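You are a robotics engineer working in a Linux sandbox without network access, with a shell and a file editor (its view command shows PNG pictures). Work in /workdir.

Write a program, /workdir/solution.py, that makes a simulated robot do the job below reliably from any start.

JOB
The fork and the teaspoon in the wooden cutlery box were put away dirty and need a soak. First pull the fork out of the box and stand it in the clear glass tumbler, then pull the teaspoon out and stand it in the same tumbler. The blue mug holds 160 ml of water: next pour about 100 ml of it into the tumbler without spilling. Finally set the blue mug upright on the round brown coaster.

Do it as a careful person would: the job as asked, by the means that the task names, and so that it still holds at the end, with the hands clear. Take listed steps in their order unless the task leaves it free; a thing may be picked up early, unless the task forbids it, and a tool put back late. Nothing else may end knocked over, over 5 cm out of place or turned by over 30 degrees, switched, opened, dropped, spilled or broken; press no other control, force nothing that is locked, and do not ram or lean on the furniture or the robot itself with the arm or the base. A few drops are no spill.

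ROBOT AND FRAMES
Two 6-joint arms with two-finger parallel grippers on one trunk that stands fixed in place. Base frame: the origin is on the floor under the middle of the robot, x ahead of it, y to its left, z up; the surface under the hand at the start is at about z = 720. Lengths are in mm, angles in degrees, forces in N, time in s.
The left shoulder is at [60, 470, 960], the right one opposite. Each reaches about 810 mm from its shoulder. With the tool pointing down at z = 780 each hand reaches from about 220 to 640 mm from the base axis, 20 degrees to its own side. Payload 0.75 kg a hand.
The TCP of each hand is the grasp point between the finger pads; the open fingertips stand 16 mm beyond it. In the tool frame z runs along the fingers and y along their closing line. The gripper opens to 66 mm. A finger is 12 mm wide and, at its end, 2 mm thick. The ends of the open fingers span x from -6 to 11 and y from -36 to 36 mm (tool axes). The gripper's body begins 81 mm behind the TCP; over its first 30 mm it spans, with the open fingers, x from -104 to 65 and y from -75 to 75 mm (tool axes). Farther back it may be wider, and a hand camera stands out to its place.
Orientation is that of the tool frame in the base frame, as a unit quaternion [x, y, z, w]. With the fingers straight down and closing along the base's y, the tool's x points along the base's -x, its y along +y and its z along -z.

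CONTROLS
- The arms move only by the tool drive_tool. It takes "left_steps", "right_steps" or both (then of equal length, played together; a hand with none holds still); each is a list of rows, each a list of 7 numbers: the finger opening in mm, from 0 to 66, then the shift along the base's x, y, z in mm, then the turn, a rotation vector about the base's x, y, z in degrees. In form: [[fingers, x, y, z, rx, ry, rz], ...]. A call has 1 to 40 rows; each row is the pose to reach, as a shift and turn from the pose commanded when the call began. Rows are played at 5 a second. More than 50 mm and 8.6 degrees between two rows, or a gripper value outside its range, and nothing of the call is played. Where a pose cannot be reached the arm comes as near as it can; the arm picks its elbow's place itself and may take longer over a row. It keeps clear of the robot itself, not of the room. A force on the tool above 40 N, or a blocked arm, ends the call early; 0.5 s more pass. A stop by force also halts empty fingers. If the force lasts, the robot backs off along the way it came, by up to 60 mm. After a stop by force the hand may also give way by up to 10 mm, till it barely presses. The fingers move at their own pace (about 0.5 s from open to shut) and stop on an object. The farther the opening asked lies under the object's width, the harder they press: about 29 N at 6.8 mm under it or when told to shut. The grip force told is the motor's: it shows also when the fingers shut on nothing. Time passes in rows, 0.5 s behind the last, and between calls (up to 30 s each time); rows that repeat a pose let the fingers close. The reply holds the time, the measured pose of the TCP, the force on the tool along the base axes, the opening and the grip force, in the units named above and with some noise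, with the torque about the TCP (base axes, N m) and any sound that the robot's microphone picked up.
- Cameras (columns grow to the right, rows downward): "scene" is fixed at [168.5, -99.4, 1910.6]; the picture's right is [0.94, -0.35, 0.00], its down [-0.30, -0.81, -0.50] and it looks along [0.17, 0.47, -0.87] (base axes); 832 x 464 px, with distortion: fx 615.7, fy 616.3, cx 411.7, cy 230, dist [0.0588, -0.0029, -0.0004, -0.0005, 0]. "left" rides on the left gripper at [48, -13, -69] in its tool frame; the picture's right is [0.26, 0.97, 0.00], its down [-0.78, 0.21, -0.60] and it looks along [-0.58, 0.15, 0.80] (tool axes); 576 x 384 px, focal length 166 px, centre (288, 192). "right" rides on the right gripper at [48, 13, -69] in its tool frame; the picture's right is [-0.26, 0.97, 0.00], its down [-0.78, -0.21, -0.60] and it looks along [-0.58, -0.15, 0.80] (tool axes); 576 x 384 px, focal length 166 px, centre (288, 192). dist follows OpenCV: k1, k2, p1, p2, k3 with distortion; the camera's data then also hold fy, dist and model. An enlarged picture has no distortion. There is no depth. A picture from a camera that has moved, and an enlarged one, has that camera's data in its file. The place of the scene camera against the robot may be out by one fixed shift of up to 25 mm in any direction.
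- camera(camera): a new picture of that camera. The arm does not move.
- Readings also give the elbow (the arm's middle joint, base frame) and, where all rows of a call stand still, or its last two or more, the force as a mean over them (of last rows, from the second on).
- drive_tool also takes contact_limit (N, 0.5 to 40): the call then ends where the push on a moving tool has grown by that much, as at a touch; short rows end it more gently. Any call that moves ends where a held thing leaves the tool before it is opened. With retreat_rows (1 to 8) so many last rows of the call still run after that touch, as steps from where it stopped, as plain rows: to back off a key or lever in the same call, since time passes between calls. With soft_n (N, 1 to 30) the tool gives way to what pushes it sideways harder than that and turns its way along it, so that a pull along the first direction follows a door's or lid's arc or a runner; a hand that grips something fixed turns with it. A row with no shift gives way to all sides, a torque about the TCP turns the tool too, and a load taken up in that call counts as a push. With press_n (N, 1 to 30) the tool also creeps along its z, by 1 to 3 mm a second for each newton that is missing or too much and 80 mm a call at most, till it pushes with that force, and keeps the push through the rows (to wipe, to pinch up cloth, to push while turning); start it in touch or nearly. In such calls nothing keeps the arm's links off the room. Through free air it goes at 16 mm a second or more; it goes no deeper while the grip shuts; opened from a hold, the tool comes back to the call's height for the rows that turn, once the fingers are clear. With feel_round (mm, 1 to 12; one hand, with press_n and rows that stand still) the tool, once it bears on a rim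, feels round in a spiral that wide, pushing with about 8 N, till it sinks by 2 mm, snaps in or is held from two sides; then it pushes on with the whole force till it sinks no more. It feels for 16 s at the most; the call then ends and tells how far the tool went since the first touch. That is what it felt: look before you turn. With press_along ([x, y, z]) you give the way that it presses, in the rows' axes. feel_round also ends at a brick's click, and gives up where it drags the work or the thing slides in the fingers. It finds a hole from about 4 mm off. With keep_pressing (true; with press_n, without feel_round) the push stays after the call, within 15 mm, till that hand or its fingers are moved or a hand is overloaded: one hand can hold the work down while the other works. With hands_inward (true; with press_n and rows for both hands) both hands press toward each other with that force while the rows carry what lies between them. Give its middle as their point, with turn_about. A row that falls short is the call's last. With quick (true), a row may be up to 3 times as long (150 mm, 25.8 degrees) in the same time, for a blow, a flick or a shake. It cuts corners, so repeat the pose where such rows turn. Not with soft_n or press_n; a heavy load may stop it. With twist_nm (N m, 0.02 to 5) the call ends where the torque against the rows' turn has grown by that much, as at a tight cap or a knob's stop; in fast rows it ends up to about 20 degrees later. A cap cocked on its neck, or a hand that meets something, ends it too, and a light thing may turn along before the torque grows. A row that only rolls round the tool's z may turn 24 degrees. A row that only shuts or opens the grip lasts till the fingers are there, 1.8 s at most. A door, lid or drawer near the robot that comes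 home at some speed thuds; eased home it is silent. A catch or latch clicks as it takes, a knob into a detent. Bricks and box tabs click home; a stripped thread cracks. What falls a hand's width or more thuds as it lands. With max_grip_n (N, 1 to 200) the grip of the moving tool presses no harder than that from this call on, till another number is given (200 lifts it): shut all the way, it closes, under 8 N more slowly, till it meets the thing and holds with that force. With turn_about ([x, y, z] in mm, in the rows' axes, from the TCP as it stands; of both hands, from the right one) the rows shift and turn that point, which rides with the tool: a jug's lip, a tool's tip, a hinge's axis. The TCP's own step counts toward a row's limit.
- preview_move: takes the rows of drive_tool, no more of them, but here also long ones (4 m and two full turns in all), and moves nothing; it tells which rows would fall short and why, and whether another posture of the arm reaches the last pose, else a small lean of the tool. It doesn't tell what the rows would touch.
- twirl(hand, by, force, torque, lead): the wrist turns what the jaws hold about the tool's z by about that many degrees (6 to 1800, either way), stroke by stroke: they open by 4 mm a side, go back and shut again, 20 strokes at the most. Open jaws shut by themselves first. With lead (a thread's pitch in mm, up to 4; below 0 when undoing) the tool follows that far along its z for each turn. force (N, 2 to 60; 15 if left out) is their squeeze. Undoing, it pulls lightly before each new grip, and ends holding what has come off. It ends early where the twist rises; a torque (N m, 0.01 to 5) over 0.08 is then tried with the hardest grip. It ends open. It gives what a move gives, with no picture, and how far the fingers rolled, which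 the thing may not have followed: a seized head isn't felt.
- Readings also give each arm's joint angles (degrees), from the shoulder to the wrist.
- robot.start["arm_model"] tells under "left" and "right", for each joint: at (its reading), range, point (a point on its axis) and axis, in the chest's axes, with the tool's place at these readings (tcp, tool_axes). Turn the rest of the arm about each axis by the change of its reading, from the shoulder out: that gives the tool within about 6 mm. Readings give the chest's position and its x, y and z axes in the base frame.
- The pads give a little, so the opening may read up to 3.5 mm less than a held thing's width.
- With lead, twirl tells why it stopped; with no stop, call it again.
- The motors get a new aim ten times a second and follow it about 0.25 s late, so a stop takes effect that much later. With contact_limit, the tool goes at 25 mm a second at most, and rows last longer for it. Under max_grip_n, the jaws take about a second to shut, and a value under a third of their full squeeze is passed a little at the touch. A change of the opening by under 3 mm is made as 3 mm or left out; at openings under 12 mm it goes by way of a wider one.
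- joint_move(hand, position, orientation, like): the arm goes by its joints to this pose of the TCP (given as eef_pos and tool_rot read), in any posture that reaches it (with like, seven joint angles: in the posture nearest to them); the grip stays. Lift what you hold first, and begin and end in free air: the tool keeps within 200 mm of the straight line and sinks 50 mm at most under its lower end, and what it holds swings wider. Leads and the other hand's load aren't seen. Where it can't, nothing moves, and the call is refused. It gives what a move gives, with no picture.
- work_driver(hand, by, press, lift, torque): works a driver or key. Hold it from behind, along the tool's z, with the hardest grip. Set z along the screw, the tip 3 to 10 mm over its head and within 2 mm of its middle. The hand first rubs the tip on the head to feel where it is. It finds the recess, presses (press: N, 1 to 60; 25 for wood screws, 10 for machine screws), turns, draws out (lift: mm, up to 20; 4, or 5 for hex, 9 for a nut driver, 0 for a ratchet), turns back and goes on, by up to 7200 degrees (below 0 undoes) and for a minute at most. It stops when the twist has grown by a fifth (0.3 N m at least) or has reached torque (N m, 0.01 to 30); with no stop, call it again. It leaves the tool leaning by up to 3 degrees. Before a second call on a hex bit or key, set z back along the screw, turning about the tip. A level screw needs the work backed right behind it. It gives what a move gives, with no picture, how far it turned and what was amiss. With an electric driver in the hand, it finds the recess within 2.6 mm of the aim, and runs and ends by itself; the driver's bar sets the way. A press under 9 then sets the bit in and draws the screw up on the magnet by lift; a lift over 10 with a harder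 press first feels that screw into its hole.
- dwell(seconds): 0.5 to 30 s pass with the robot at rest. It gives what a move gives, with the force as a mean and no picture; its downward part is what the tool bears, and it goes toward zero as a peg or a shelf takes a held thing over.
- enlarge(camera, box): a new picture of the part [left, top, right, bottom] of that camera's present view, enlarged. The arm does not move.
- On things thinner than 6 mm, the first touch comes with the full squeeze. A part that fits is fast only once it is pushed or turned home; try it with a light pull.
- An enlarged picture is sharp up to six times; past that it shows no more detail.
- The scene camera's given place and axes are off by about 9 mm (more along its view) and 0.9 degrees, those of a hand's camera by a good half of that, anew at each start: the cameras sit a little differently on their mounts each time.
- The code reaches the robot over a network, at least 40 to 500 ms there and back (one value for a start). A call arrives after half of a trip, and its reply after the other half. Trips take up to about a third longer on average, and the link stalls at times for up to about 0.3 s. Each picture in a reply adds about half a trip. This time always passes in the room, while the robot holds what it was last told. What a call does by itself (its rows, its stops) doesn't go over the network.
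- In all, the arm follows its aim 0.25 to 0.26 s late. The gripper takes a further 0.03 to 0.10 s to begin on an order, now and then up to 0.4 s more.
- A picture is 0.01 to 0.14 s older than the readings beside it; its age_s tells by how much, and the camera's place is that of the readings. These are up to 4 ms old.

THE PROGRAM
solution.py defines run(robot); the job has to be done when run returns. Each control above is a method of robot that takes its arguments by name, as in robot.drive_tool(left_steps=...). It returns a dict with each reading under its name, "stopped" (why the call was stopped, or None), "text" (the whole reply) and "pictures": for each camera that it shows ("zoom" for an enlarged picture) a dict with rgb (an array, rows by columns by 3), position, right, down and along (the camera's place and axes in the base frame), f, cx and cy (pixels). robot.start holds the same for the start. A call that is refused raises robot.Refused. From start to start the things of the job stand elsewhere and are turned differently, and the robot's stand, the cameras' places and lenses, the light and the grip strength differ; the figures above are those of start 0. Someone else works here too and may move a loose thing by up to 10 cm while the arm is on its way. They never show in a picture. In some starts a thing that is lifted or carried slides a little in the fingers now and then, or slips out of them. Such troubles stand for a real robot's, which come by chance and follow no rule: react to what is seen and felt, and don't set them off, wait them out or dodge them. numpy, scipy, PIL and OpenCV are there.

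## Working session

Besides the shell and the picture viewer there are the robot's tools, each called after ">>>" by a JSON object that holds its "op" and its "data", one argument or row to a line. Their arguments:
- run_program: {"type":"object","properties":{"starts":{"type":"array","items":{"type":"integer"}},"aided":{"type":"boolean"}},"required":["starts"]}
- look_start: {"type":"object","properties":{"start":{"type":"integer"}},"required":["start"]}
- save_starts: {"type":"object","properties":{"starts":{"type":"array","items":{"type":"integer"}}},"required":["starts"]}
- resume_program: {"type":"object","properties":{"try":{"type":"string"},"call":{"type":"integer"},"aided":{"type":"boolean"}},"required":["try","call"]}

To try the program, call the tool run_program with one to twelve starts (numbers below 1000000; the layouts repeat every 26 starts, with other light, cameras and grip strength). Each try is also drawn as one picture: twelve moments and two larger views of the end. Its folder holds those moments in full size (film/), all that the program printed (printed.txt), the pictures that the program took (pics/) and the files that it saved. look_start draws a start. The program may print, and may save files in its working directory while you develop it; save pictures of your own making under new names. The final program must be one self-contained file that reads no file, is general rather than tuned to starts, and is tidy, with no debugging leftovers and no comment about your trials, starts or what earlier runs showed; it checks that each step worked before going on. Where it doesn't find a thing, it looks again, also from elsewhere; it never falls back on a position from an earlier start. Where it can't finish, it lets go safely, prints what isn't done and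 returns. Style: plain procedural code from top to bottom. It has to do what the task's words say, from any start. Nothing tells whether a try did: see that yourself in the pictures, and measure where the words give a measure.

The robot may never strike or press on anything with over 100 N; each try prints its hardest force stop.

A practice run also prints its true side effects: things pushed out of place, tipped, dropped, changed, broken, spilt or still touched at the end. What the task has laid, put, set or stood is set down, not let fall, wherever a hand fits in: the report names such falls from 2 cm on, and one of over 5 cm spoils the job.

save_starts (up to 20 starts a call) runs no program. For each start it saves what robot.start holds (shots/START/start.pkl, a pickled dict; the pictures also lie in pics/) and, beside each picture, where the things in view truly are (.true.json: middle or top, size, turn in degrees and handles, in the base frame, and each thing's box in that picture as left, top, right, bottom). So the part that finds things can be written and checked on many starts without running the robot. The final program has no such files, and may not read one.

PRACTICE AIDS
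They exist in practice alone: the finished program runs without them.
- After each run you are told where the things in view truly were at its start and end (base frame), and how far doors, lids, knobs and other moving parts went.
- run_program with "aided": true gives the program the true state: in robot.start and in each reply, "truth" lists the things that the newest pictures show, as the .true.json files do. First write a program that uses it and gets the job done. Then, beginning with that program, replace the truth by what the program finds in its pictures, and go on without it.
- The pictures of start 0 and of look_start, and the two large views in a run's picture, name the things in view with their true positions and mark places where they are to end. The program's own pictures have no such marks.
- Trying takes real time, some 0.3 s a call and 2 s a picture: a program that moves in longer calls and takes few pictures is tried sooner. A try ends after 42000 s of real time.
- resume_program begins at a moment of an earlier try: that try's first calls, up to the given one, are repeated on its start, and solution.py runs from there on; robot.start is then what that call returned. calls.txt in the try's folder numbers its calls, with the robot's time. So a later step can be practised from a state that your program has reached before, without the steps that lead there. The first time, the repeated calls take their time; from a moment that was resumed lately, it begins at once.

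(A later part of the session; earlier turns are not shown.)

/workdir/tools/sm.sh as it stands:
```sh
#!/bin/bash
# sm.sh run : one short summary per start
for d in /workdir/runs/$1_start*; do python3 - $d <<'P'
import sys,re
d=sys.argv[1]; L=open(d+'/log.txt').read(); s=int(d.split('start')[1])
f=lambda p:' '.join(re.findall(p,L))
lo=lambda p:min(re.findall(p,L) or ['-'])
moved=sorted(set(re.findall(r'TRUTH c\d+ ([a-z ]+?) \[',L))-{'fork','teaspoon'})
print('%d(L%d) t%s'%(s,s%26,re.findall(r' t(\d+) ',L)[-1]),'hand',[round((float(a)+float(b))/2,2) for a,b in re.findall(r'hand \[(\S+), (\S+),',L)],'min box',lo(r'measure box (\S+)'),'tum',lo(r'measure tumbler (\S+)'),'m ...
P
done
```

```bash
cd /workdir && wc -l src/*.py && tools/sm.sh 033
```

```text
  243 src/a_arm.py
  219 src/b_eye.py
  342 src/c_plan.py
  186 src/d_find.py
  181 src/e_moves.py
  340 src/f_job.py
 1511 total
32(L6) t323 hand [0.6] min box 0.65 tum 0.57 mug 0.69 coa 0.69 hf 0.42 ht 0.55 hm 0.73 pf 0.51 pt 0.34 | slant 0 ml 161 160 158 58 63 poured 101 off 1 moved ['mug'] stops 0 retries 0
33(L7) t325 hand [0.82] min box 0.65 tum 0.53 mug 0.69 coa 0.62 hf 0.63 ht 0.63 hm 0.78 pf 0.44 pt 0.35 | slant 10 ml 163 164 163 58 63 poured 98 off 0 moved [] stops 0 retries 0
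35(L9) t347 hand [0.8] min box 0.65 tum 0.59 mug 0.77 coa 0.74 hf 0.63 ht 0.60 hm 0.73 pf 0.47 pt 0.37 | slant 0 ml 162 162 161 65 69 poured 97 off 3 moved [] stops 0 retries 0
36(L10) t382 hand [0.78] min box 0.67 tum 0.60 mug 0.70 coa 0.74 hf 0.66 ht 0.76 hm 0.80 pf 0.54 pt 0.36 | slant 0 0 ml 164 162 162 161 66 poured 99 off 2 moved [] stops 1 retries 1
38(L12) t342 hand [0.7] min box 0.62 tum 0.43 mug 0.75 coa 0.73 hf 0.32 ht 0.58 hm 0.78 pf 0.47 pt 0.40 | slant 10 ml 162 162 162 68 68 poured 95 off 1 moved ['mug'] stops 0 retries 0
41(L15) t396 hand [0.87] min box 0.63 tum 0.57 mug 0.80 coa 0.72 hf 0.62 ht 0.54 hm 0.74 pf 0.46 pt 0.28 | slant 0 ml 162 161 160 58 66 poured 99 off 0 moved ['cutlery box'] stops 0 retries 0
42(L16) t345 hand [0.56] min box 0.57 tum 0.55 mug 0.76 coa 0.66 hf 0.57 ht 0.53 hm 0.67 pf 0.50 pt 0.42 | slant 0 ml 161 159 159 55 63 poured 98 off 5 moved [] stops 0 retries 0
43(L17) t356 hand [0.7] min box 0.62 tum 0.54 mug 0.79 coa 0.71 hf 0.61 ht 0.63 hm 0.72 pf 0.61 pt 0.47 | slant 10 ml 163 163 166 56 62 poured 102 off 4 moved [] stops 0 retries 0
44(L18) t340 hand [0.64] min box 0.64 tum 0.59 mug 0.74 coa 0.76 hf 0.66 ht 0.60 hm 0.71 pf 0.32 pt 0.49 | slant 0 ml 162 157 159 63 64 poured 102 off 1 moved [] stops 0 retries 0
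57(L5) t459 hand [0.55] min box 0.60 tum 0.49 mug 0.67 coa 0.73 hf 0.68 ht 0.71 hm 0.75 pf 0.53 pt 0.42 | slant 0 10 ml 161 160 159 160 156 156 71 73 poured 88 off 2 moved ['mug'] stops 0 retries 1
```

```bash
cd /workdir && cat src/a_*.py src/b_*.py
```

```text
import cv2
import numpy as np
from scipy.spatial.transform import Rotation

X, Y, Z = np.eye(3)
TABLE = 720.0
SIDE = {"left": 1, "right": -1}

# Arm: link lengths, the bend of the upper arm, and the joint ranges that plans may use.
# The elbow stays bent, since in a straight arm the joints' friction reads as a large force.
UPPER, FORE, HAND, BEND = 305.9, 300.0, 199.7, 11.31
LOWEST = np.array([-170, -95, 50, -168, 14, -168])
HIGHEST = np.array([170, 66, 165, 168, 120, 168])
LADEN = np.array([0, 0, 13, 0, 0, 0])
TOOL_AXES = np.array([[0.0, 0, 1], [0, 1, 0], [-1, 0, 0]])
# Degrees that each joint gives for each millimetre that the hand, the elbow and the filled mug reach out.
HAND_SAG = np.array([0, 0.00225, 0.00143, 0, 0, 0])
ELBOW_SAG = np.array([0, 0.0018, -0.00143, 0, 0, 0])
MUG_SAG = np.array([0, 0.001, 0.0022, 0.015, 0.015, 0.015])
# Degrees by which friction holds each joint back, and how much that grows with its sag.
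LAG = np.array([0.16, 0.53, 0.46, 0.25, 0.25, 0.18])
LAG_GROWTH = np.array([0, 0.48, 0, 0, 0, 0])
# Usual size of the arm's errors: six joint offsets, the stand's height, the hand camera's turn and shift.
ERROR_SIZES = np.array([0.05, 0.6, 0.6, 1.5, 2.2, 2.0, 5.0, 0.5, 0.5, 0.5, 6.0, 5.0, 7.0])
OPEN = 66

rig = {}


class Trouble(Exception):
    """A step of the job did not work."""


# ---------------------------------------------------------------- geometry

def turn(vectors):
    """Rotation matrices of rotation vectors in degrees."""
    vectors = np.asarray(vectors, float)
    matrices = Rotation.from_rotvec(np.radians(vectors.reshape(-1, 3))).as_matrix()
    return matrices.reshape(vectors.shape[:-1] + (3, 3))


def turn_vector(matrices):
    vectors = Rotation.from_matrix(matrices.reshape(-1, 3, 3)).as_rotvec()
    return np.degrees(vectors).reshape(matrices.shape[:-1])


def spin(axis, degrees):
    return turn(np.multiply.outer(degrees, axis))


def back(R):
    return np.swapaxes(R, -1, -2)


def rotated(R, v):
    return (R @ np.asarray(v, float)[..., None])[..., 0]


def size(v):
    return np.linalg.norm(v, axis=-1)


def unit(v):
    return v / size(v)[..., None]


def wrapped(degrees):
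    return (degrees + 180) % 360 - 180


def bearing(v):
    return np.degrees(np.arctan2(v[..., 1], v[..., 0]))


def pose(p, R=np.eye(3)):
    """4 x 4 poses from positions and rotations."""
    p = np.asarray(p, float)
    T = np.zeros(np.broadcast_shapes(p.shape[:-1], R.shape[:-2]) + (4, 4))
    T[..., :3, :3], T[..., :3, 3], T[..., 3, 3] = R, p, 1
    return T


def spin_poses(degrees):
    return pose([0, 0, 0], spin(Z, degrees))


def place(T):
    return T[..., :3, 3]


def axes(T):
    return T[..., :3, :3]


def undo(T):
    return pose(-rotated(back(axes(T)), place(T)), back(axes(T)))


def shifted(T, by):
    return pose(place(T) + by, axes(T))


def placed(T, points):
    """The points (any shape) of a thing, for each of the poses T."""
    flat = points.reshape(-1, 3) @ back(axes(T)) + place(T)[..., None, :]
    return flat.reshape(T.shape[:-2] + points.shape)


def between(a, b, count):
    """Poses on the straight way from a to b, both included, along a new last-but-two axis."""
    s = np.linspace(0, 1, count)[:, None]
    sweep = turn(turn_vector(axes(b) @ back(axes(a)))[..., None, :] * s)
    return pose(place(a)[..., None, :] * (1 - s) + place(b)[..., None, :] * s, sweep @ axes(a)[..., None, :, :])


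# ---------------------------------------------------------------- the arm

def shoulder():
    return np.array([60.0, 470.0 * SIDE[rig["hand"]], 960.0])


def forward(q):
    """Tool pose and elbow place for the six joint angles."""
    yaw = spin(Z, q[..., 0])
    elbow = shoulder() + (yaw @ spin(Y, q[..., 1] + BEND))[..., 2] * UPPER
    forearm = yaw @ spin(Y, q[..., 1] + q[..., 2] - 90)
    R = forearm @ spin(X, q[..., 3]) @ spin(Y, q[..., 4]) @ spin(X, q[..., 5]) @ TOOL_AXES
    return pose(elbow + forearm[..., 0] * FORE + R[..., 2] * HAND, R), elbow


def inverse(T):
    """Joint angles for tool poses, elbow up. Out of reach, the elbow comes out straight."""
    wrist = place(T) - axes(T)[..., 2] * HAND - shoulder()
    reach = np.clip(size(wrist), 50, UPPER + FORE - 0.01)
    rise = np.degrees(np.arccos((UPPER**2 + reach**2 - FORE**2) / (2 * UPPER * reach)))
    fold = np.degrees(np.arccos((UPPER**2 + FORE**2 - reach**2) / (2 * UPPER * FORE)))
    q1 = bearing(wrist)
    q2 = np.degrees(np.arctan2(size(wrist[..., :2]), wrist[..., 2])) - rise - BEND
    q3 = 180 - fold + BEND
    M = back(spin(Z, q1) @ spin(Y, q2 + q3 - 90)) @ axes(T) @ TOOL_AXES.T
    rest = np.degrees([np.arctan2(M[..., 1, 0], -M[..., 2, 0]), np.arccos(np.clip(M[..., 0, 0], -1, 1)),
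                       np.arctan2(M[..., 0, 1], M[..., 0, 2])])
    return np.stack([q1, q2, q3, *rest], -1)


def reading(name):
    return rig["readings"][rig["hand"] + "_" + name]


def read_pose():
    return pose(reading("eef_pos"), Rotation.from_quat(reading("tool_rot")).as_matrix())


def true_pose(q, errors):
    """Where the tool really is at the read joint angles q, given the arm's errors."""
    return shifted(forward(q + errors[..., :6])[0], errors[..., 6:7] * Z)


def joints_for(T):
    """The joint readings at which the tool really stands at T."""
    return inverse(shifted(T, -rig["errors"][6] * Z)) - rig["errors"][:6]


def joints():
    return inverse(read_pose())


def tool():
    return true_pose(joints(), rig["errors"])


def drive(rows, **options):
    reply = rig["robot"].drive_tool(**{rig["hand"] + "_steps": np.array(rows, float).tolist()}, **options)
    rig["readings"] = reply
    return reply["stopped"] or ("out of reach" if "out of reach" in reply["text"] else None)


def levers(q):
    """How many millimetres the held thing's middle sinks for each radian of each joint."""
    nudged = forward(q[..., None, :] + np.vstack([np.zeros(6), np.degrees(0.001) * np.eye(6)]))[0]
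    heights = placed(nudged, rig["middle"])[..., 2]
    return (heights[..., :1] - heights[..., 1:]) / 0.001


def strain(q, weight):
    """How far each joint sags under the arm and a share of the filled mug's weight, and how far it lags."""
    T, elbow = forward(q)
    outward = spin(Z, q[..., 0])[..., 0]
    hand, elbow = (((point - shoulder()) * outward).sum(-1, keepdims=True) for point in (placed(T, -130 * Z), elbow))
    sag = hand * HAND_SAG + elbow * ELBOW_SAG + weight[..., None] * levers(q) * MUG_SAG
    return sag, LAG + LAG_GROWTH * np.abs(sag)


def perform(steps, weights):
    """Play joint angles, five a second from the present ones on, leading each joint by its lag and sag.

    Returns why the move was stopped, or None.
    """
    sags, lags = strain(steps, weights)
    leads = [rig["lead"]]
    for change, lag in zip(np.diff(steps, axis=0), lags[1:]):
        leads.append(np.clip(leads[-1] + np.clip(8 * change, -0.8, 0.8), -lag, lag))
    aims = forward(steps + leads - sags)[0]
    for first in range(0, len(aims) - 1, 40):
        start, ends = aims[first], aims[first + 1:first + 41]
        stopped = drive(np.c_[np.full(len(ends), rig["opening"]), place(ends) - place(start),
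                              turn_vector(axes(ends) @ axes(start).T)])
        if stopped:
            rig.update(lead=np.minimum(*strain(joints(), weights[first])), weight=weights[first])
            return stopped
    rig.update(lead=np.clip(leads[-1] + 0.5 * (steps[-1] - joints()), -lags[-1], lags[-1]), weight=weights[-1])
    return None


def follow(path, speed=130.0, spin_rate=28.0, weight=None):
    """Go along a path of joint angles with a gentle start and end, changing to a new share of the mug's weight."""
    path = np.vstack([joints(), path])
    gain = 0 if weight is None else weight - rig["weight"]
    T = forward(path)[0]
    swing = np.maximum(size(turn_vector(axes(T[1:]) @ back(axes(T[:-1])))), np.abs(np.diff(path[:, 2])) * 1.3)
    clock = np.r_[0, np.cumsum(np.maximum(size(np.diff(place(T), axis=0)) / speed, swing / spin_rate))]
    count = int(np.ceil(5 * (clock[-1] + abs(gain)) + 1e-6))
    pace = np.convolve(np.ones(count), np.ones(min(count, 4)))
    s = np.r_[0, np.cumsum(pace), pace.sum()] / pace.sum()
    return perform(np.stack([np.interp(s * clock[-1], clock, column) for column in path.T], 1), rig["weight"] + s * gain)


def take_hand(hand):
    rig.update(hand=hand, opening=OPEN, lead=np.zeros(6), balance=np.ones(3), errors=np.zeros(len(ERROR_SIZES)),
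               doubt=np.diag(np.r_[np.ones(6), ERROR_SIZES]**2), held=None, hold=None, weight=0.0, middle=np.zeros(3))


def facing(heading, pitch=0.0, roll=0.0):
    """Tool axes: pitched up from straight down toward the heading, then rolled about the fingers."""
    return spin(Z, heading) @ spin(Y, 90 - np.asarray(pitch)) @ TOOL_AXES @ spin(Z, roll)


def park():
    """Rise clear of the table, then swing the arm out to its own side."""
    here = tool()
    raised = joints_for(between(here, shifted(here, max(0, 1060 - here[2, 3]) * Z), 8))
    follow(np.vstack([raised, np.linspace(raised[-1], [0, -25, 100, 0, 100, 0], 12)]), 170)


# ---------------------------------------------------------------- pictures

def camera_pose(pic):
    return pose(pic["position"], np.array([pic["right"], pic["down"], pic["along"]]).T)


def filed(pic):
    """A picture with the arm's joints, and the camera's colour balance and nominal pose in the tool frame."""
    return dict(pic, joints=joints(), balance=rig["balance"], lens=undo(read_pose()) @ camera_pose(pic))


def eye(pic, errors, in_hand=False):
    """The real pose of the camera that took a picture, in the base frame or the tool frame."""
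    lens = pose(place(pic["lens"]) + errors[..., 10:13], turn(errors[..., 7:10]) @ axes(pic["lens"]))
    return lens if in_hand else true_pose(pic["joints"], errors) @ lens


def pixels(pic, points):
    """Pixel coordinates of points given in the camera's frame."""
    scale = np.float32(pic["f"]) / np.maximum(points[..., 2:], 1)
    return points[..., :2] * scale + np.float32([pic["cx"] - 0.5, pic["cy"] - 0.5])


def project(pic, points, in_hand=False):
    return pixels(pic, placed(undo(eye(pic, rig["errors"], in_hand)), np.asarray(points, float)))


def sample(image, at):
    flat = at.reshape(-1, 2).astype(np.float32)
    grid = np.vstack([flat, np.zeros((-len(flat) % 2048, 2), np.float32)]).reshape(-1, 2048, 2)
    values = cv2.remap(image, grid, None, cv2.INTER_LINEAR).reshape((-1,) + image.shape[2:])
    return values[:len(flat)].reshape(at.shape[:-1] + image.shape[2:])


def rest(seconds=0.5):
    rig["readings"] = rig["robot"].dwell(seconds=seconds)


def wide_view():
    rest()
    return filed(rig["robot"].camera(camera=rig["hand"])["pictures"][rig["hand"]])


def close_view(points):
    """An enlarged picture from the hand's camera that takes in these points."""
    rest()
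    extent = np.array([2 * rig["cx"], 2 * rig["cy"]]).round()
    at = project(dict(rig, joints=joints()), points).reshape(-1, 2)
    half = extent * np.clip((np.ptp(at, axis=0) / extent).max() / 2, 1 / 12, 0.45)
    middle = np.clip((at.min(0) + at.max(0)) / 2, half, extent - half)
    box = np.r_[middle - half, middle + half].round().astype(int).tolist()
    return filed(rig["robot"].enlarge(camera=rig["hand"], box=box)["pictures"]["zoom"])


def tones(pic):
    """Log brightness, warmth (red over blue) and redness (red over green) of a picture."""
    if "tones" not in pic:
        smooth = cv2.GaussianBlur(pic["rgb"] * np.float32(pic["balance"]), (0, 0), 1.0)
        r, g, b = np.log(smooth + 15).transpose(2, 0, 1)
        pic["tones"] = np.dstack([(r + g + b) / 3, r - b, r - g])
    return pic["tones"]


def edges(pic, blur):
    """Thin edges as vectors of about unit strength, spread over blur pixels.

    They are double-angle vectors, or in a picture marked "blue" vectors that point to the bluer side.
    """
    if "edges" not in pic:
        image = -tones(pic)[..., 1] if "blue" in pic else tones(pic) * np.float32([1, 0.8, 0.8])
        slope = cv2.Sobel(image, -1, 1, 0, scale=1 / 8) + 1j * cv2.Sobel(image, -1, 0, 1, scale=1 / 8)
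        vector = slope if "blue" in pic else (slope**2).sum(2)
        steep = (np.abs(vector) if "blue" in pic else np.sqrt(np.abs(vector))).astype(np.float32)
        angle = np.angle(vector) / (1 if "blue" in pic else 2)
        at = np.dstack(np.meshgrid(np.arange(image.shape[1]), np.arange(image.shape[0])))
        step = np.dstack([np.cos(angle), np.sin(angle)])
        crest = (steep >= sample(steep, at + step)) & (steep >= sample(steep, at - step))
        vector *= crest * steep**2 / (steep**2 + (0.025 if "blue" in pic else 0.012)**2) / (np.abs(vector) + 1e-12)
        pic["edges"] = {0: np.dstack([vector.real, vector.imag]).astype(np.float32)}
    if blur not in pic["edges"]:
        pic["edges"][blur] = cv2.GaussianBlur(pic["edges"][0], (0, 0), blur) * (2.5 * blur)
    return pic["edges"][blur]


def marked_blue(pic):
    return {**{key: value for key, value in pic.items() if key != "edges"}, "blue": True}


# ---------------------------------------------------------------- fitting outlines to edges

def dashes(corners, step=3.0):
    """A line through the corners as short pieces: an array of pairs of points."""
    pieces = []
    for a, b in zip(np.array(corners[:-1], float), np.array(corners[1:], float)):
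        points = np.linspace(a, b, 1 + max(1, round(size(b - a) / step)))
        pieces.append(np.stack([points[:-1], points[1:]], 1))
    return np.concatenate(pieces)


def ring(radius, height, first=0.0, last=360.0, count=41):
    angles = np.radians(np.linspace(first, last, count))
    points = np.c_[radius * np.cos(angles), radius * np.sin(angles), np.full(count, height)]
    return np.stack([points[:-1], points[1:]], 1)


def flanks(viewer, low, high):
    """The two side outlines of a round body between two (radius, height) levels, and its near foot."""
    toward, half = bearing(viewer), np.degrees(np.arccos(min(high[0] / size(viewer[:2]), 1)))
    if half < 55:
        return np.zeros((0, 2, 3))
    lines = [dashes([spin(Z, toward + side * half) @ [r, 0, z] for r, z in (low, high)], 6) for side in (1, -1)]
    return np.concatenate(lines + [ring(low[0] - 1, low[1] - 5, toward - 0.7 * half, toward + 0.7 * half, 14)])


def strokes(pic, seen_from, outline):
    """Middles and normals in the picture of an outline's pieces, for poses in the camera's frame."""
    ends = pixels(pic, placed(seen_from.astype(np.float32), outline.astype(np.float32)))
    along = ends[..., 1, :] - ends[..., 0, :]
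    along /= np.hypot(along[..., :1], along[..., 1:]) + 1e-6
    return (ends[..., 0, :] + ends[..., 1, :]) / 2, along[..., ::-1] * np.float32([-1, 1])


def agreement(pic, at, normal, blur):
    edge, nx, ny = sample(edges(pic, blur), at), normal[..., 0], normal[..., 1]
    if "blue" not in pic:
        nx, ny = nx * nx - ny * ny, 2 * nx * ny
    return np.minimum(edge[..., 0] * nx + edge[..., 1] * ny, 1)


def fit(pics, outline_from, guess, spread, in_hand=False, tries=6000, blur=4.0, learn_above=None, pivot=np.eye(4)):
    """Fit a thing's outline to the edges of pictures. Returns its pose and a score from 0 to 1.

    spread holds the doubt about the guess: three shifts and three turns, at a pivot in the thing's own frame.
    With learn_above, the arm's errors are fitted along, and kept when the score exceeds it.
    With no spread, the doubt is what the last such fit left, of the thing and the errors together.
    """
    doubt = rig["doubt"] * (1 if learn_above else 1e-8)
    if spread is None:
        doubt[:2, :2] += 2.5**2 * np.eye(2)
    else:
        doubt[:6], doubt[:, :6] = 0, 0
        doubt[:6, :6] = np.diag(spread)**2
    scale = np.linalg.cholesky(doubt)
    outlines = [outline_from(place(undo(guess) @ eye(pic, rig["errors"], in_hand))) for pic in pics]

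    def unpack(x):
        change = x @ scale.T
        moved = pivot @ pose(change[..., :3], turn(change[..., 3:6])) @ undo(pivot)
        return guess @ moved, rig["errors"] + change[..., 6:]

    def drawn(x):
        T, errors = unpack(x)
        return [(pic, *strokes(pic, undo(eye(pic, errors, in_hand)) @ T, o)) for pic, o in zip(pics, outlines)]

    def slopes(x):
        views = drawn(np.vstack([x, x + 0.02 * np.eye(len(x))]))
        return [(pic, at[0], n[0], ((at[1:] - at[0]) * n[0]).sum(-1).T / 0.02) for pic, at, n in views]

    def scores(xs, soft):
        return np.concatenate([np.mean([agreement(*view, soft).mean(-1) for view in drawn(part)], 0)
                               for part in np.array_split(xs, 1 + len(xs) // 2000)])

    def ranked(xs, soft):
        return xs[np.argsort(0.004 * (xs**2).sum(1) - scores(xs, soft))]

    def polished(x):
        for reach in (4, 3, 2, 1.5, 1.5, 1.2):
            offsets = np.linspace(-2 * reach, 2 * reach, 25)
            A, b = [np.eye(len(x))], [-x]
            for pic, at, n, slope in slopes(x):
                pull = np.maximum(agreement(pic, at[:, None] + n[:, None] * offsets[:, None], n[:, None], 0.8), 0)
                pull = pull**2 * np.exp(-0.5 * (offsets / reach)**2)
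                near = pull * (np.abs(offsets - offsets[pull.argmax(1), None]) <= 1.5)
                weight = np.sqrt(pull.max(1)) / reach
                A.append(slope * weight[:, None])
                b.append((near * offsets).sum(1) / (near.sum(1) + 1e-9) * weight)
            A = np.vstack(A)
            left = np.linalg.inv(A.T @ A)
            x = x + left @ A.T @ np.concatenate(b)
        return x, left

    slope = np.vstack([view[3] for view in slopes(np.zeros(len(scale)))])
    _, gains, ways = np.linalg.svd(slope / np.sqrt(len(slope)), full_matrices=False)
    chance = np.random.default_rng(0)
    xs = chance.normal(size=(tries, 6)) @ ways[:6]
    for soft in (blur, 0.75 * blur, 0.5 * blur):
        xs = ranked(xs, soft)[:tries // 60]
        nudges = chance.normal(size=(12 * len(xs), 6)) / np.hypot(2 * gains[:6] / soft, 2)
        xs = np.vstack([xs, np.repeat(xs, 12, 0) + nudges @ ways[:6]])
    results = [polished(x) for x in ranked(xs, 0.5 * blur)[:160:20]]
    x, left = max(results, key=lambda result: scores(result[0][None], 1.0)[0] - 0.004 * result[0] @ result[0])
    score = scores(x[None], 1.0)[0]
    T, errors = unpack(x)
    if learn_above and score > learn_above:
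        rig.update(errors=errors, doubt=scale @ left @ scale.T)
    return T, score


def box_outline(viewer):
    rim = np.array([(-50, -42), (50, -42), (50, 42), (-50, 42), (-50, -42)], float)
    parts = [dashes(np.c_[rim, np.full(5, 95)], 6)]
    for a, b in ((-45, -2.5), (2.5, 45)):
        parts.append(dashes([(a, -37, 95), (b, -37, 95), (b, 37, 95), (a, 37, 95), (a, -37, 95)], 6))
    for a, b in zip(rim[:-1], rim[1:]):
        if (viewer[:2] - (a + b) / 2) @ (a + b) > 0:
            parts.append(dashes([(*a, 95), (*a, 0), (*b, 0), (*b, 95)], 7))
    return np.concatenate(parts)


def finger_outline(viewer):
    parts = []
    for side in (1, -1):
        a, b = np.array([8.5, side * 35, 16.5]), np.array([-0.6, side * 33, 15.9])
        parts += [dashes([a, a + 28 * np.array([0.226, side * 0.376, -1])], 1.5),
                  dashes([b, b + 50 * np.array([-0.343, side * 0.091, -1])], 2),
                  dashes([a - [0, side * 1.9, 0], b], 0.8)]
    return np.concatenate(parts)
```

```bash
cd /workdir && cat src/c_*.py
```

```text
# ---------------------------------------------------------------- shapes of the things

# Cutlery as it leans toward +y, from its foot to its top: y, z and half width, measured from where it is gripped.
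PROFILES = {
    "fork": np.array([(-114.8, -137, 5), (-92.8, -105, 5.3), (-75.8, -86, 4.8), (-59.8, -67, 3.8), (-48.8, -51, 2.8),
                      (-42.8, -45, 4.3), (-33.8, -38, 8.8), (-23.8, -33, 12), (-15.8, -29, 12.3), (-8.8, -23, 11.2),
                      (-3.8, -15, 10.3), (-0.2, -1, 10), (2.6, 17, 10)]),
    "teaspoon": np.array([(-76, -108, 3), (-68, -101, 12), (-59, -89, 14), (-52, -73, 9), (-47, -59, 2.2),
                          (-30, -39, 2.5), (-18, -23, 3.8), (-9, -12, 4.2), (-1, -1.5, 4.6), (5, 10, 4.8)]),
}
# Slope of each piece where it is gripped, and how much less it is where fingers that lie along it end.
SLOPES = {"fork": (78.0, 6.0), "teaspoon": (57.0, 0.0)}
IN_BOX = {"fork": (-24, 80.4, 143), "teaspoon": (24, 47, 111)}
GRIP_ROLL = {"fork": 10.0, "teaspoon": 30.0}
STAND_ROLLS = {"fork": [0, 30, 150, 180, -150, -30], "teaspoon": [0, 35, 70, 135, 180, -135, -70, -35]}
CUTLERY_OPENING = 42
HEADINGS = np.arange(0, 360, 10.0)

MUG_HEIGHT, MUG_BORE, MUG_FLOOR = 95.0, 34.6, 6.5
TUMBLER_HEIGHT, TUMBLER_FLOOR, COASTER_HEIGHT = 92.0, 11.0, 6.0
# The mug's tilts where it arrives high over the tumbler and where it waits to pour, and its lip's place past the axis.
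HIGH_TILT, READY_TILT, LIP_AHEAD = 30.0, 44.0, -4.0

# Room taken by each thing: middle x and y, half length and width, rounding radius, bottom, top.
BULK = {
    "box": [(0, 0, 50, 42, 0, 0, 95)],
    "wall": [(165, 0, 100, 1500, 0, 0, 900)],
    "tumbler": [(0, 0, 0, 0, 40, 0, 92)],
    "mug": [(0, 0, 0, 0, 39, 0, 95), (58, 0, 12, 0, 7, 10, 88)],
    "coaster": [(0, 0, 0, 0, 50, 0, 6)],
    "kettle": [(0, 0, 0, 0, 92, 0, 130), (0, 0, 0, 0, 80, 0, 222), (0, 0, 0, 0, 30, 0, 242)],
    "jar": [(0, 0, 0, 0, 42, 0, 168)],
    "arms": [(60, 470, 0, 0, 105, 0, 300), (60, -470, 0, 0, 105, 0, 300)],
    "uncharted": [(0, 0, 2000, 2000, 0, 0, 225)],
    "table": [(0, 0, 2000, 2000, 0, -100, 0)],
    "stand": [(-125, 0, 300, 600, 10, 0, 121)],
}

# The poses of the things, the vessel that each piece of cutlery is in, and the millilitres of water.
world, inside, water = {}, {}, {}


def spine(name, count=14):
    """Points along a piece of cutlery, with its half width."""
    profile = PROFILES[name]
    run = np.r_[0, np.cumsum(size(np.diff(profile[:, :2], axis=0)))]
    y, z, half = (np.interp(np.linspace(0, run[-1], count), run, column) for column in profile.T)
    return np.c_[np.zeros(count), y, z, half]


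def balls_of(name):
    """Balls (x, y, z, radius) that fill a thing which is carried."""
    if name in PROFILES:
        return spine(name)
    wall = [np.c_[ring(28, z, count=10)[:, 0], np.full(9, 12.0)] for z in (11, 47, 84)]
    return np.vstack(wall + [(58, 0, 24, 11), (67, 0, 50, 12), (58, 0, 76, 11)])


def finger_balls(opening):
    return np.array([(x, side * (opening / 2 + y), z, r) for side in (1, -1) for x, y, z, r in
                     ((4, 2, 11, 6), (4, 5, 0, 8), (4, 9, -14, 12), (4, 16, -30, 17), (4, 23, -52, 25))], float)


def hand_balls(opening):
    rail = [(0, y, -96, 24) for y in (-54, -18, 18, 54)]
    rest_of_it = [(50, -13 * SIDE[rig["hand"]], -85, 24), (-68, 0, -115, 40), (0, 0, -135, 42), (0, 0, -190, 45)]
    return np.vstack([finger_balls(opening), rail, rest_of_it])


def carried(T, balls):
    """Balls moved by poses; the poses' and the balls' leading axes broadcast."""
    middles = balls[..., :3] @ back(axes(T)) + place(T)[..., None, :]
    return np.concatenate([middles, np.broadcast_to(balls[..., 3:], middles.shape[:-1] + (1,))], -1)


def gap(balls, ignoring=()):
    """The least distance from each set of balls to the known things; -1000 where one that can't yield is touched.

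    The distance to the robot's stand counts threefold, since the arm adds a margin of its own there.
    """
    balls = balls.astype(np.float32)
    firm, loose = np.full((2,) + balls.shape[:-1], 100, np.float32)
    for name, T in world.items():
        if name in ignoring:
            continue
        if name in PROFILES:
            for ball in carried(T, spine(name)).astype(np.float32):
                loose = np.minimum(loose, size(balls[..., :3] - ball[:3]) - ball[3])
            continue
        x, y, z = np.moveaxis(placed(undo(T).astype(np.float32), balls[..., :3]), -1, 0)
        for mx, my, half_x, half_y, radius, bottom, top in BULK[name]:
            beside = np.hypot(np.maximum(np.abs(x - mx) - half_x, 0), np.maximum(np.abs(y - my) - half_y, 0)) - radius
            over = np.maximum(z - top, bottom - z)
            apart = np.where((beside > 0) & (over > 0), np.hypot(beside, over), np.maximum(beside, over))
            firm = np.minimum(firm, (apart - balls[..., 3]) * (3 if name == "stand" else 1))
    return np.where(firm > 0, np.minimum(firm, loose - balls[..., 3]), -1000).min(-1)


def arm_balls(T, opening):
    elbow = forward(inverse(T))[1][..., None, :]
    wrist = (place(T) - axes(T)[..., 2] * HAND)[..., None, :]
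    forearm = wrist + (elbow - wrist) * np.array([[0.17], [0.34], [0.51]])
    forearm = np.concatenate([forearm, np.full(forearm.shape[:-1] + (1,), 38.0)], -1)
    return np.concatenate([carried(T, hand_balls(opening)), forearm], -2)


def rate(paths, opening, load=None, arm_ignores=(), load_ignores=(), enough=35.0, laden=False):
    """How good each path of tool poses is: its clearance plus a bonus for staying off the joints' ends.

    Below zero, a path is out of reach or touches something. load holds the carried balls in the tool frame.
    """
    q = joints_for(paths)
    room = np.minimum(q - LOWEST - laden * LADEN, HIGHEST - q).min((-1, -2))
    ok = (room > 0) & (np.abs(np.diff(q, axis=-2)).max((-1, -2), initial=0) < 45)
    clear = np.full(ok.shape, -1000.0)
    clear[ok] = gap(arm_balls(paths[ok], opening), arm_ignores).min(-1)
    if load is not None:
        loads = np.broadcast_to(load, ok.shape + load.shape[-2:])[ok][:, None]
        clear[ok] = np.minimum(clear[ok], gap(carried(paths[ok], loads), load_ignores).min(-1))
    merit = np.minimum(clear, enough) + np.minimum(room, 15) * np.minimum(clear / 10, 1)
    return np.where(clear > 0, merit, np.maximum(3 * clear, -1000))


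def unhidden(points, balls):
    """Which points, given in the tool frame, lie in the hand camera's picture and behind none of the balls."""
    lens = eye(rig, rig["errors"], True)
    rays, middles = points - place(lens), balls[:, :3] - place(lens)
    x, y, z = np.moveaxis(rays @ axes(lens), -1, 0)
    along = unit(rays) @ middles.T
    nearest = np.clip(along, 0, size(rays)[..., None])
    missed = (middles**2).sum(1) - 2 * nearest * along + nearest**2 > balls[:, 3]**2
    return (np.abs(x) < 1.6 * z) & (np.abs(y) < 1.1 * z) & missed.all(-1)


def load_balls():
    return carried(undo(rig["hold"]), balls_of(rig["held"])) if rig["held"] else None


def blinds():
    """The balls that hide a part of the hand camera's view."""
    return np.vstack([finger_balls(rig["opening"])] + ([load_balls()] if rig["held"] == "mug" else []))


def grid(*ranges):
    return [values.ravel() for values in np.meshgrid(*ranges, indexing="ij")]


def tilt_of(T):
    return np.degrees(np.arccos(np.clip(T[..., 2, 2], -1, 1)))


def levelled(T, most):
    """The same poses with their z turned up to within so many degrees of upright."""
    lean = np.cross(axes(T)[..., 2], Z)
    angle = np.maximum(tilt_of(T) - most, 0)
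    return pose(place(T), turn(lean * (angle / (size(lean) + 1e-12))[..., None]) @ axes(T))


# ---------------------------------------------------------------- plans

def cutlery_grasps(name):
    """Ways to take a piece from where it is: merits, the tool in the piece's frame, and paths in and out.

    Holds in which the hand's camera sees the piece count for more.
    """
    piece = world[name]
    steep, roll, flip, slant = grid(np.arange(0, 81, 8), np.linspace(-1, 1, 7) * GRIP_ROLL[name], [0, 180], [1, -1])
    frame = spin(X, SLOPES[name][0] - SLOPES[name][1] * np.sin(np.radians(steep))**2 - 90)
    flat = pose([0, 0, 0], frame @ spin(Y, 180 - slant * (90 - steep)) @ spin(Z, flip)) @ pose([-4, 0, -3])
    grasps = piece @ pose([0, 0, 0], turn(frame[..., 2] * roll[:, None])) @ flat
    foot = pose(placed(piece, spine(name)[0, :3]))
    lifted = pose(place(foot) + axes(piece) @ [0, 14, 118], spin(axes(world["box"])[:, 1], -18))
    way_in = between(grasps @ pose([0, 0, -60]), grasps, 4)
    way_out = between(foot, lifted, 6) @ undo(foot) @ grasps[:, None]
    paths = np.concatenate([way_in, way_out[:, 1:]], 1)
    seen = unhidden(placed(undo(flat), spine(name)[:, :3]), finger_balls(3)).mean(-1)
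    merit = rate(paths, CUTLERY_OPENING, arm_ignores=[name], enough=12) * (1 + 4 * np.minimum(seen, 0.4))
    return merit + 20 * seen - 14 * np.abs(roll / GRIP_ROLL[name])**2, flat, paths


def leaning(name, toward, roll, lean, foot):
    """Poses of a piece that leans in the tumbler toward a bearing, its foot given along and across that bearing."""
    points = spine(name, 60)[:, :3]
    chord = points[np.argmax(size(points - points[0]) > 95)] - points[0]
    R = spin(Z, toward - 90) @ spin(X, -lean) @ spin(Z, roll) @ spin(X, np.degrees(np.arctan2(chord[1], chord[2])))
    return pose(place(world["tumbler"]) + rotated(spin(Z, toward), foot) - rotated(R, points[0]), R)


def stands(name):
    """Ways for a piece to go into the tumbler, as its poses from above the rim down to the floor, and their merits.

    A good way leaves the piece clear of the moves that are still to come, even if it slides some way round the rim.
    """
    toward, roll = grid(np.arange(0, 360, 15), STAND_ROLLS[name])
    ways = between(leaning(name, toward, roll, 29, [3, 0, TUMBLER_HEIGHT + 32]),
                   leaning(name, toward, roll, 29, [-16, 0, TUMBLER_FLOOR + 3]), 5)
    resting = carried(leaning(name, toward, roll, 40, [-29, 0, TUMBLER_FLOOR + 2]), spine(name)[7::2])

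    def spare(balls):
        balls = balls.reshape(-1, 4)
        room = (size(resting[:, :, None, :3] - balls[:, :3]) - balls[:, 3] - resting[:, :, None, 3]).min((1, 2))
        room = np.minimum(room, 30) + np.minimum(room, 12)
        return np.average([np.roll(room, astray * len(STAND_ROLLS[name])) for astray in range(-2, 3)], 0, [1, 2, 2, 2, 1])

    merit, plans = -7 * np.abs(np.sin(np.radians(roll))), mug_plans()
    if plans:
        merit += np.max([1.5 * spare(swept) + 0.5 * (worth - plans[0][0]) for worth, _, swept in plans], 0)
    if name == "fork" and inside.get("teaspoon") == "box":
        worth, _, paths = cutlery_grasps("teaspoon")
        merit += spare(arm_balls(paths[worth.argmax()], CUTLERY_OPENING))
    return ways, merit + 1.5 * np.minimum(gap(carried(ways, spine(name)), [name, "tumbler", "table"]).min(-1), 8)


def stand_merits(name, holds):
    """Merits of each hold with each way into the tumbler, and the tool's paths."""
    ways, worth = stands(name)
    paths = ways[None] @ holds[:, None, None]
    away = paths[:, :, -1:] @ pose([0, 0, -60])
    return worth + 1.5 * rate(np.concatenate([paths, away], 2), 36, arm_ignores=[name], enough=20), paths


def plan_piece(name):
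    """The path into and out of the grasp that best suits taking a piece and standing it, and its hold."""
    merit, holds, paths = cutlery_grasps(name)
    top = np.argsort(-merit)[:20]
    total = merit[top] + stand_merits(name, holds[top])[0].max(1)
    best = top[total.argmax()]
    if total.max() < -300:
        raise Trouble("the %s cannot be reached" % name)
    return paths[best], holds[best]


def best_of(merits, paths, job):
    if merits.max() < -300:
        raise Trouble("there is no room to " + job)
    return paths[0, merits.argmax()], merits.argmax()


def plan_stand():
    return best_of(*stand_merits(rig["held"], rig["hold"][None]), "stand the " + rig["held"])


def mug_holds():
    """Ways to pinch the mug's rim with its inside in the camera's view: the tool in the mug's frame, and a merit.

    Slanting fingers reach farther but span more of the rim, so they go less deep and hold less well.
    """
    around, slant, side = grid(np.r_[-140:-39:10, 40:141:10], [0, 10, 20, 28, 36], [1, -1])
    pinch = pose(np.c_[35.3 - slant / 20, 0 * slant, MUG_HEIGHT - 20 + slant / 4], facing(-90 * side))
    holds = spin_poses(around) @ pinch @ pose(np.outer(0.16 * slant - 1, X), spin(Y, slant))
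    handle_lever = np.abs(np.sin(np.radians(around)))
    return holds, 16 * (side == SIDE[rig["hand"]]) - 0.6 * slant * handle_lever - 0.09 * slant**2


def pour_poses(hold, heading, tilt):
    """The mug's poses with its lip, opposite the fingers, over the tumbler and pointing along the heading."""
    lip = bearing(-place(hold @ pose([4, 0, 0])))
    heading, tilt, lip = np.broadcast_arrays(heading, tilt, lip)
    R = spin(Z, heading) @ spin(Y, tilt) @ spin(Z, -lip)
    steep = np.radians(np.maximum(tilt, READY_TILT))
    height = np.maximum((11 + (LIP_AHEAD + 40) * np.cos(steep)) / np.sin(steep), 33) + 5 * np.maximum(READY_TILT - tilt, 0)
    spot = place(world["tumbler"]) + rotated(spin(Z, heading), LIP_AHEAD * X) + (TUMBLER_HEIGHT + height)[..., None] * Z
    return pose(spot - rotated(R, rotated(spin(Z, lip), [37, 0, MUG_HEIGHT])), R)


def pour_merits(holds):
    tilts = np.array([HIGH_TILT, READY_TILT, 56, 68, 78])
    paths = pour_poses(holds[:, None, None], HEADINGS[:, None], tilts) @ holds[:, None, None]
    load = carried(undo(holds), balls_of("mug"))[:, None]
    return rate(paths, 4, load, ["mug"], ["mug", "tumbler"], laden=True), paths


def on_coaster():
    return place(world["coaster"]) + COASTER_HEIGHT * Z


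def free_spot(hands):
    """A place on the table with room around it, where these hands can lift the mug."""
    x, y = grid(np.arange(230, 500, 10.0), np.arange(-700, 701, 10.0))
    merit = np.minimum(gap(np.c_[x, y, 0 * x + TABLE, 0 * x + 40][:, None], ["mug", "table", "uncharted"]), 80)
    for hand in hands:
        merit -= 0.6 * np.maximum(np.abs(np.hypot(x - 60, y - 470 * SIDE[hand]) - 400) - 100, 0)
    merit -= 0.02 * size(np.c_[x, y] - place(world["tumbler"])[:2])
    return np.array([x[merit.argmax()], y[merit.argmax()], TABLE])


def setting_merits(holds, spot, laden=1.0):
    mugs = pose(spot, spin(Z, HEADINGS))
    paths = between(shifted(mugs, 60 * Z), mugs, 3) @ holds[:, None, None]
    paths = np.concatenate([paths, paths[:, :, -1:] @ pose([0, 0, -50])], 2)
    load = carried(undo(holds), balls_of("mug"))[:, None]
    return np.minimum(rate(paths[:, :, :3], 4, load, ["mug"], ["mug", "coaster", "table"], laden=laden),
                      rate(paths[:, :, 2:], 30, arm_ignores=["mug"])) * (0.88 + 0.12 * mugs[:, 0, 0]), paths


def taking_paths(holds):
    grasps = world["mug"] @ holds
    return np.concatenate([between(grasps @ pose([0, 0, -55]), grasps, 3), shifted(grasps, 35 * Z)[..., None, :, :]], -3)


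def mug_plans():
    """For each heading of the pour, best first: the merit, the best hold on the mug, and the balls that it sweeps."""
    holds, worth = mug_holds()
    taking = rate(taking_paths(holds), 44, arm_ignores=["mug"], laden=True)
    top = np.argsort(-worth - 2 * taking)[:56]
    holds, worth, taking = holds[top], worth[top], taking[top]
    (pouring, pours), (setting, sets) = pour_merits(holds), setting_merits(holds, on_coaster(), 0.6)
    parts = np.broadcast_arrays(taking[:, None], pouring, np.maximum(setting.max(1), 18)[:, None])
    merit = np.sum(parts, 0) + np.min(parts, 0) + worth[:, None]
    plans = []
    for way, best in enumerate(merit.argmax(0)):
        if merit[best, way] > -300:
            down = sets[best, setting[best].argmax(), :4 * (setting[best].max() > 0)]
            swept = np.concatenate([taking_paths(holds[best]), pours[best, way], down])
            balls = np.concatenate([arm_balls(swept, 30), carried(swept @ undo(holds[best]), balls_of("mug"))], 1)
            plans.append((merit[best, way], holds[best], balls))
    return sorted(plans, key=lambda plan: -plan[0])


def plan_mug():
    plans = mug_plans()
    if not plans:
        raise Trouble("there is no way to take the mug and pour")
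    return taking_paths(plans[0][1]), plans[0][1]


def plan_carry(spot):
    """A way to take the mug to a spot, pinching it on a side that doesn't face the uncharted things beyond it."""
    holds, worth = mug_holds()
    beyond = (place(world["mug"] @ holds) - place(world["mug"])) @ unit(place(world["mug"]) - spot)
    merit = rate(taking_paths(holds), 44, arm_ignores=["mug"], laden=True) + setting_merits(holds, spot)[0].max(1)
    return best_of(merit + worth - 2 * np.maximum(beyond - 8, 0), taking_paths(holds)[None], "carry the mug")


def plan_pour():
    return best_of(*pour_merits(rig["hold"][None]), "pour")


def plan_setting(spot):
    return best_of(*setting_merits(rig["hold"][None], spot, 0.4), "set the mug down")
```

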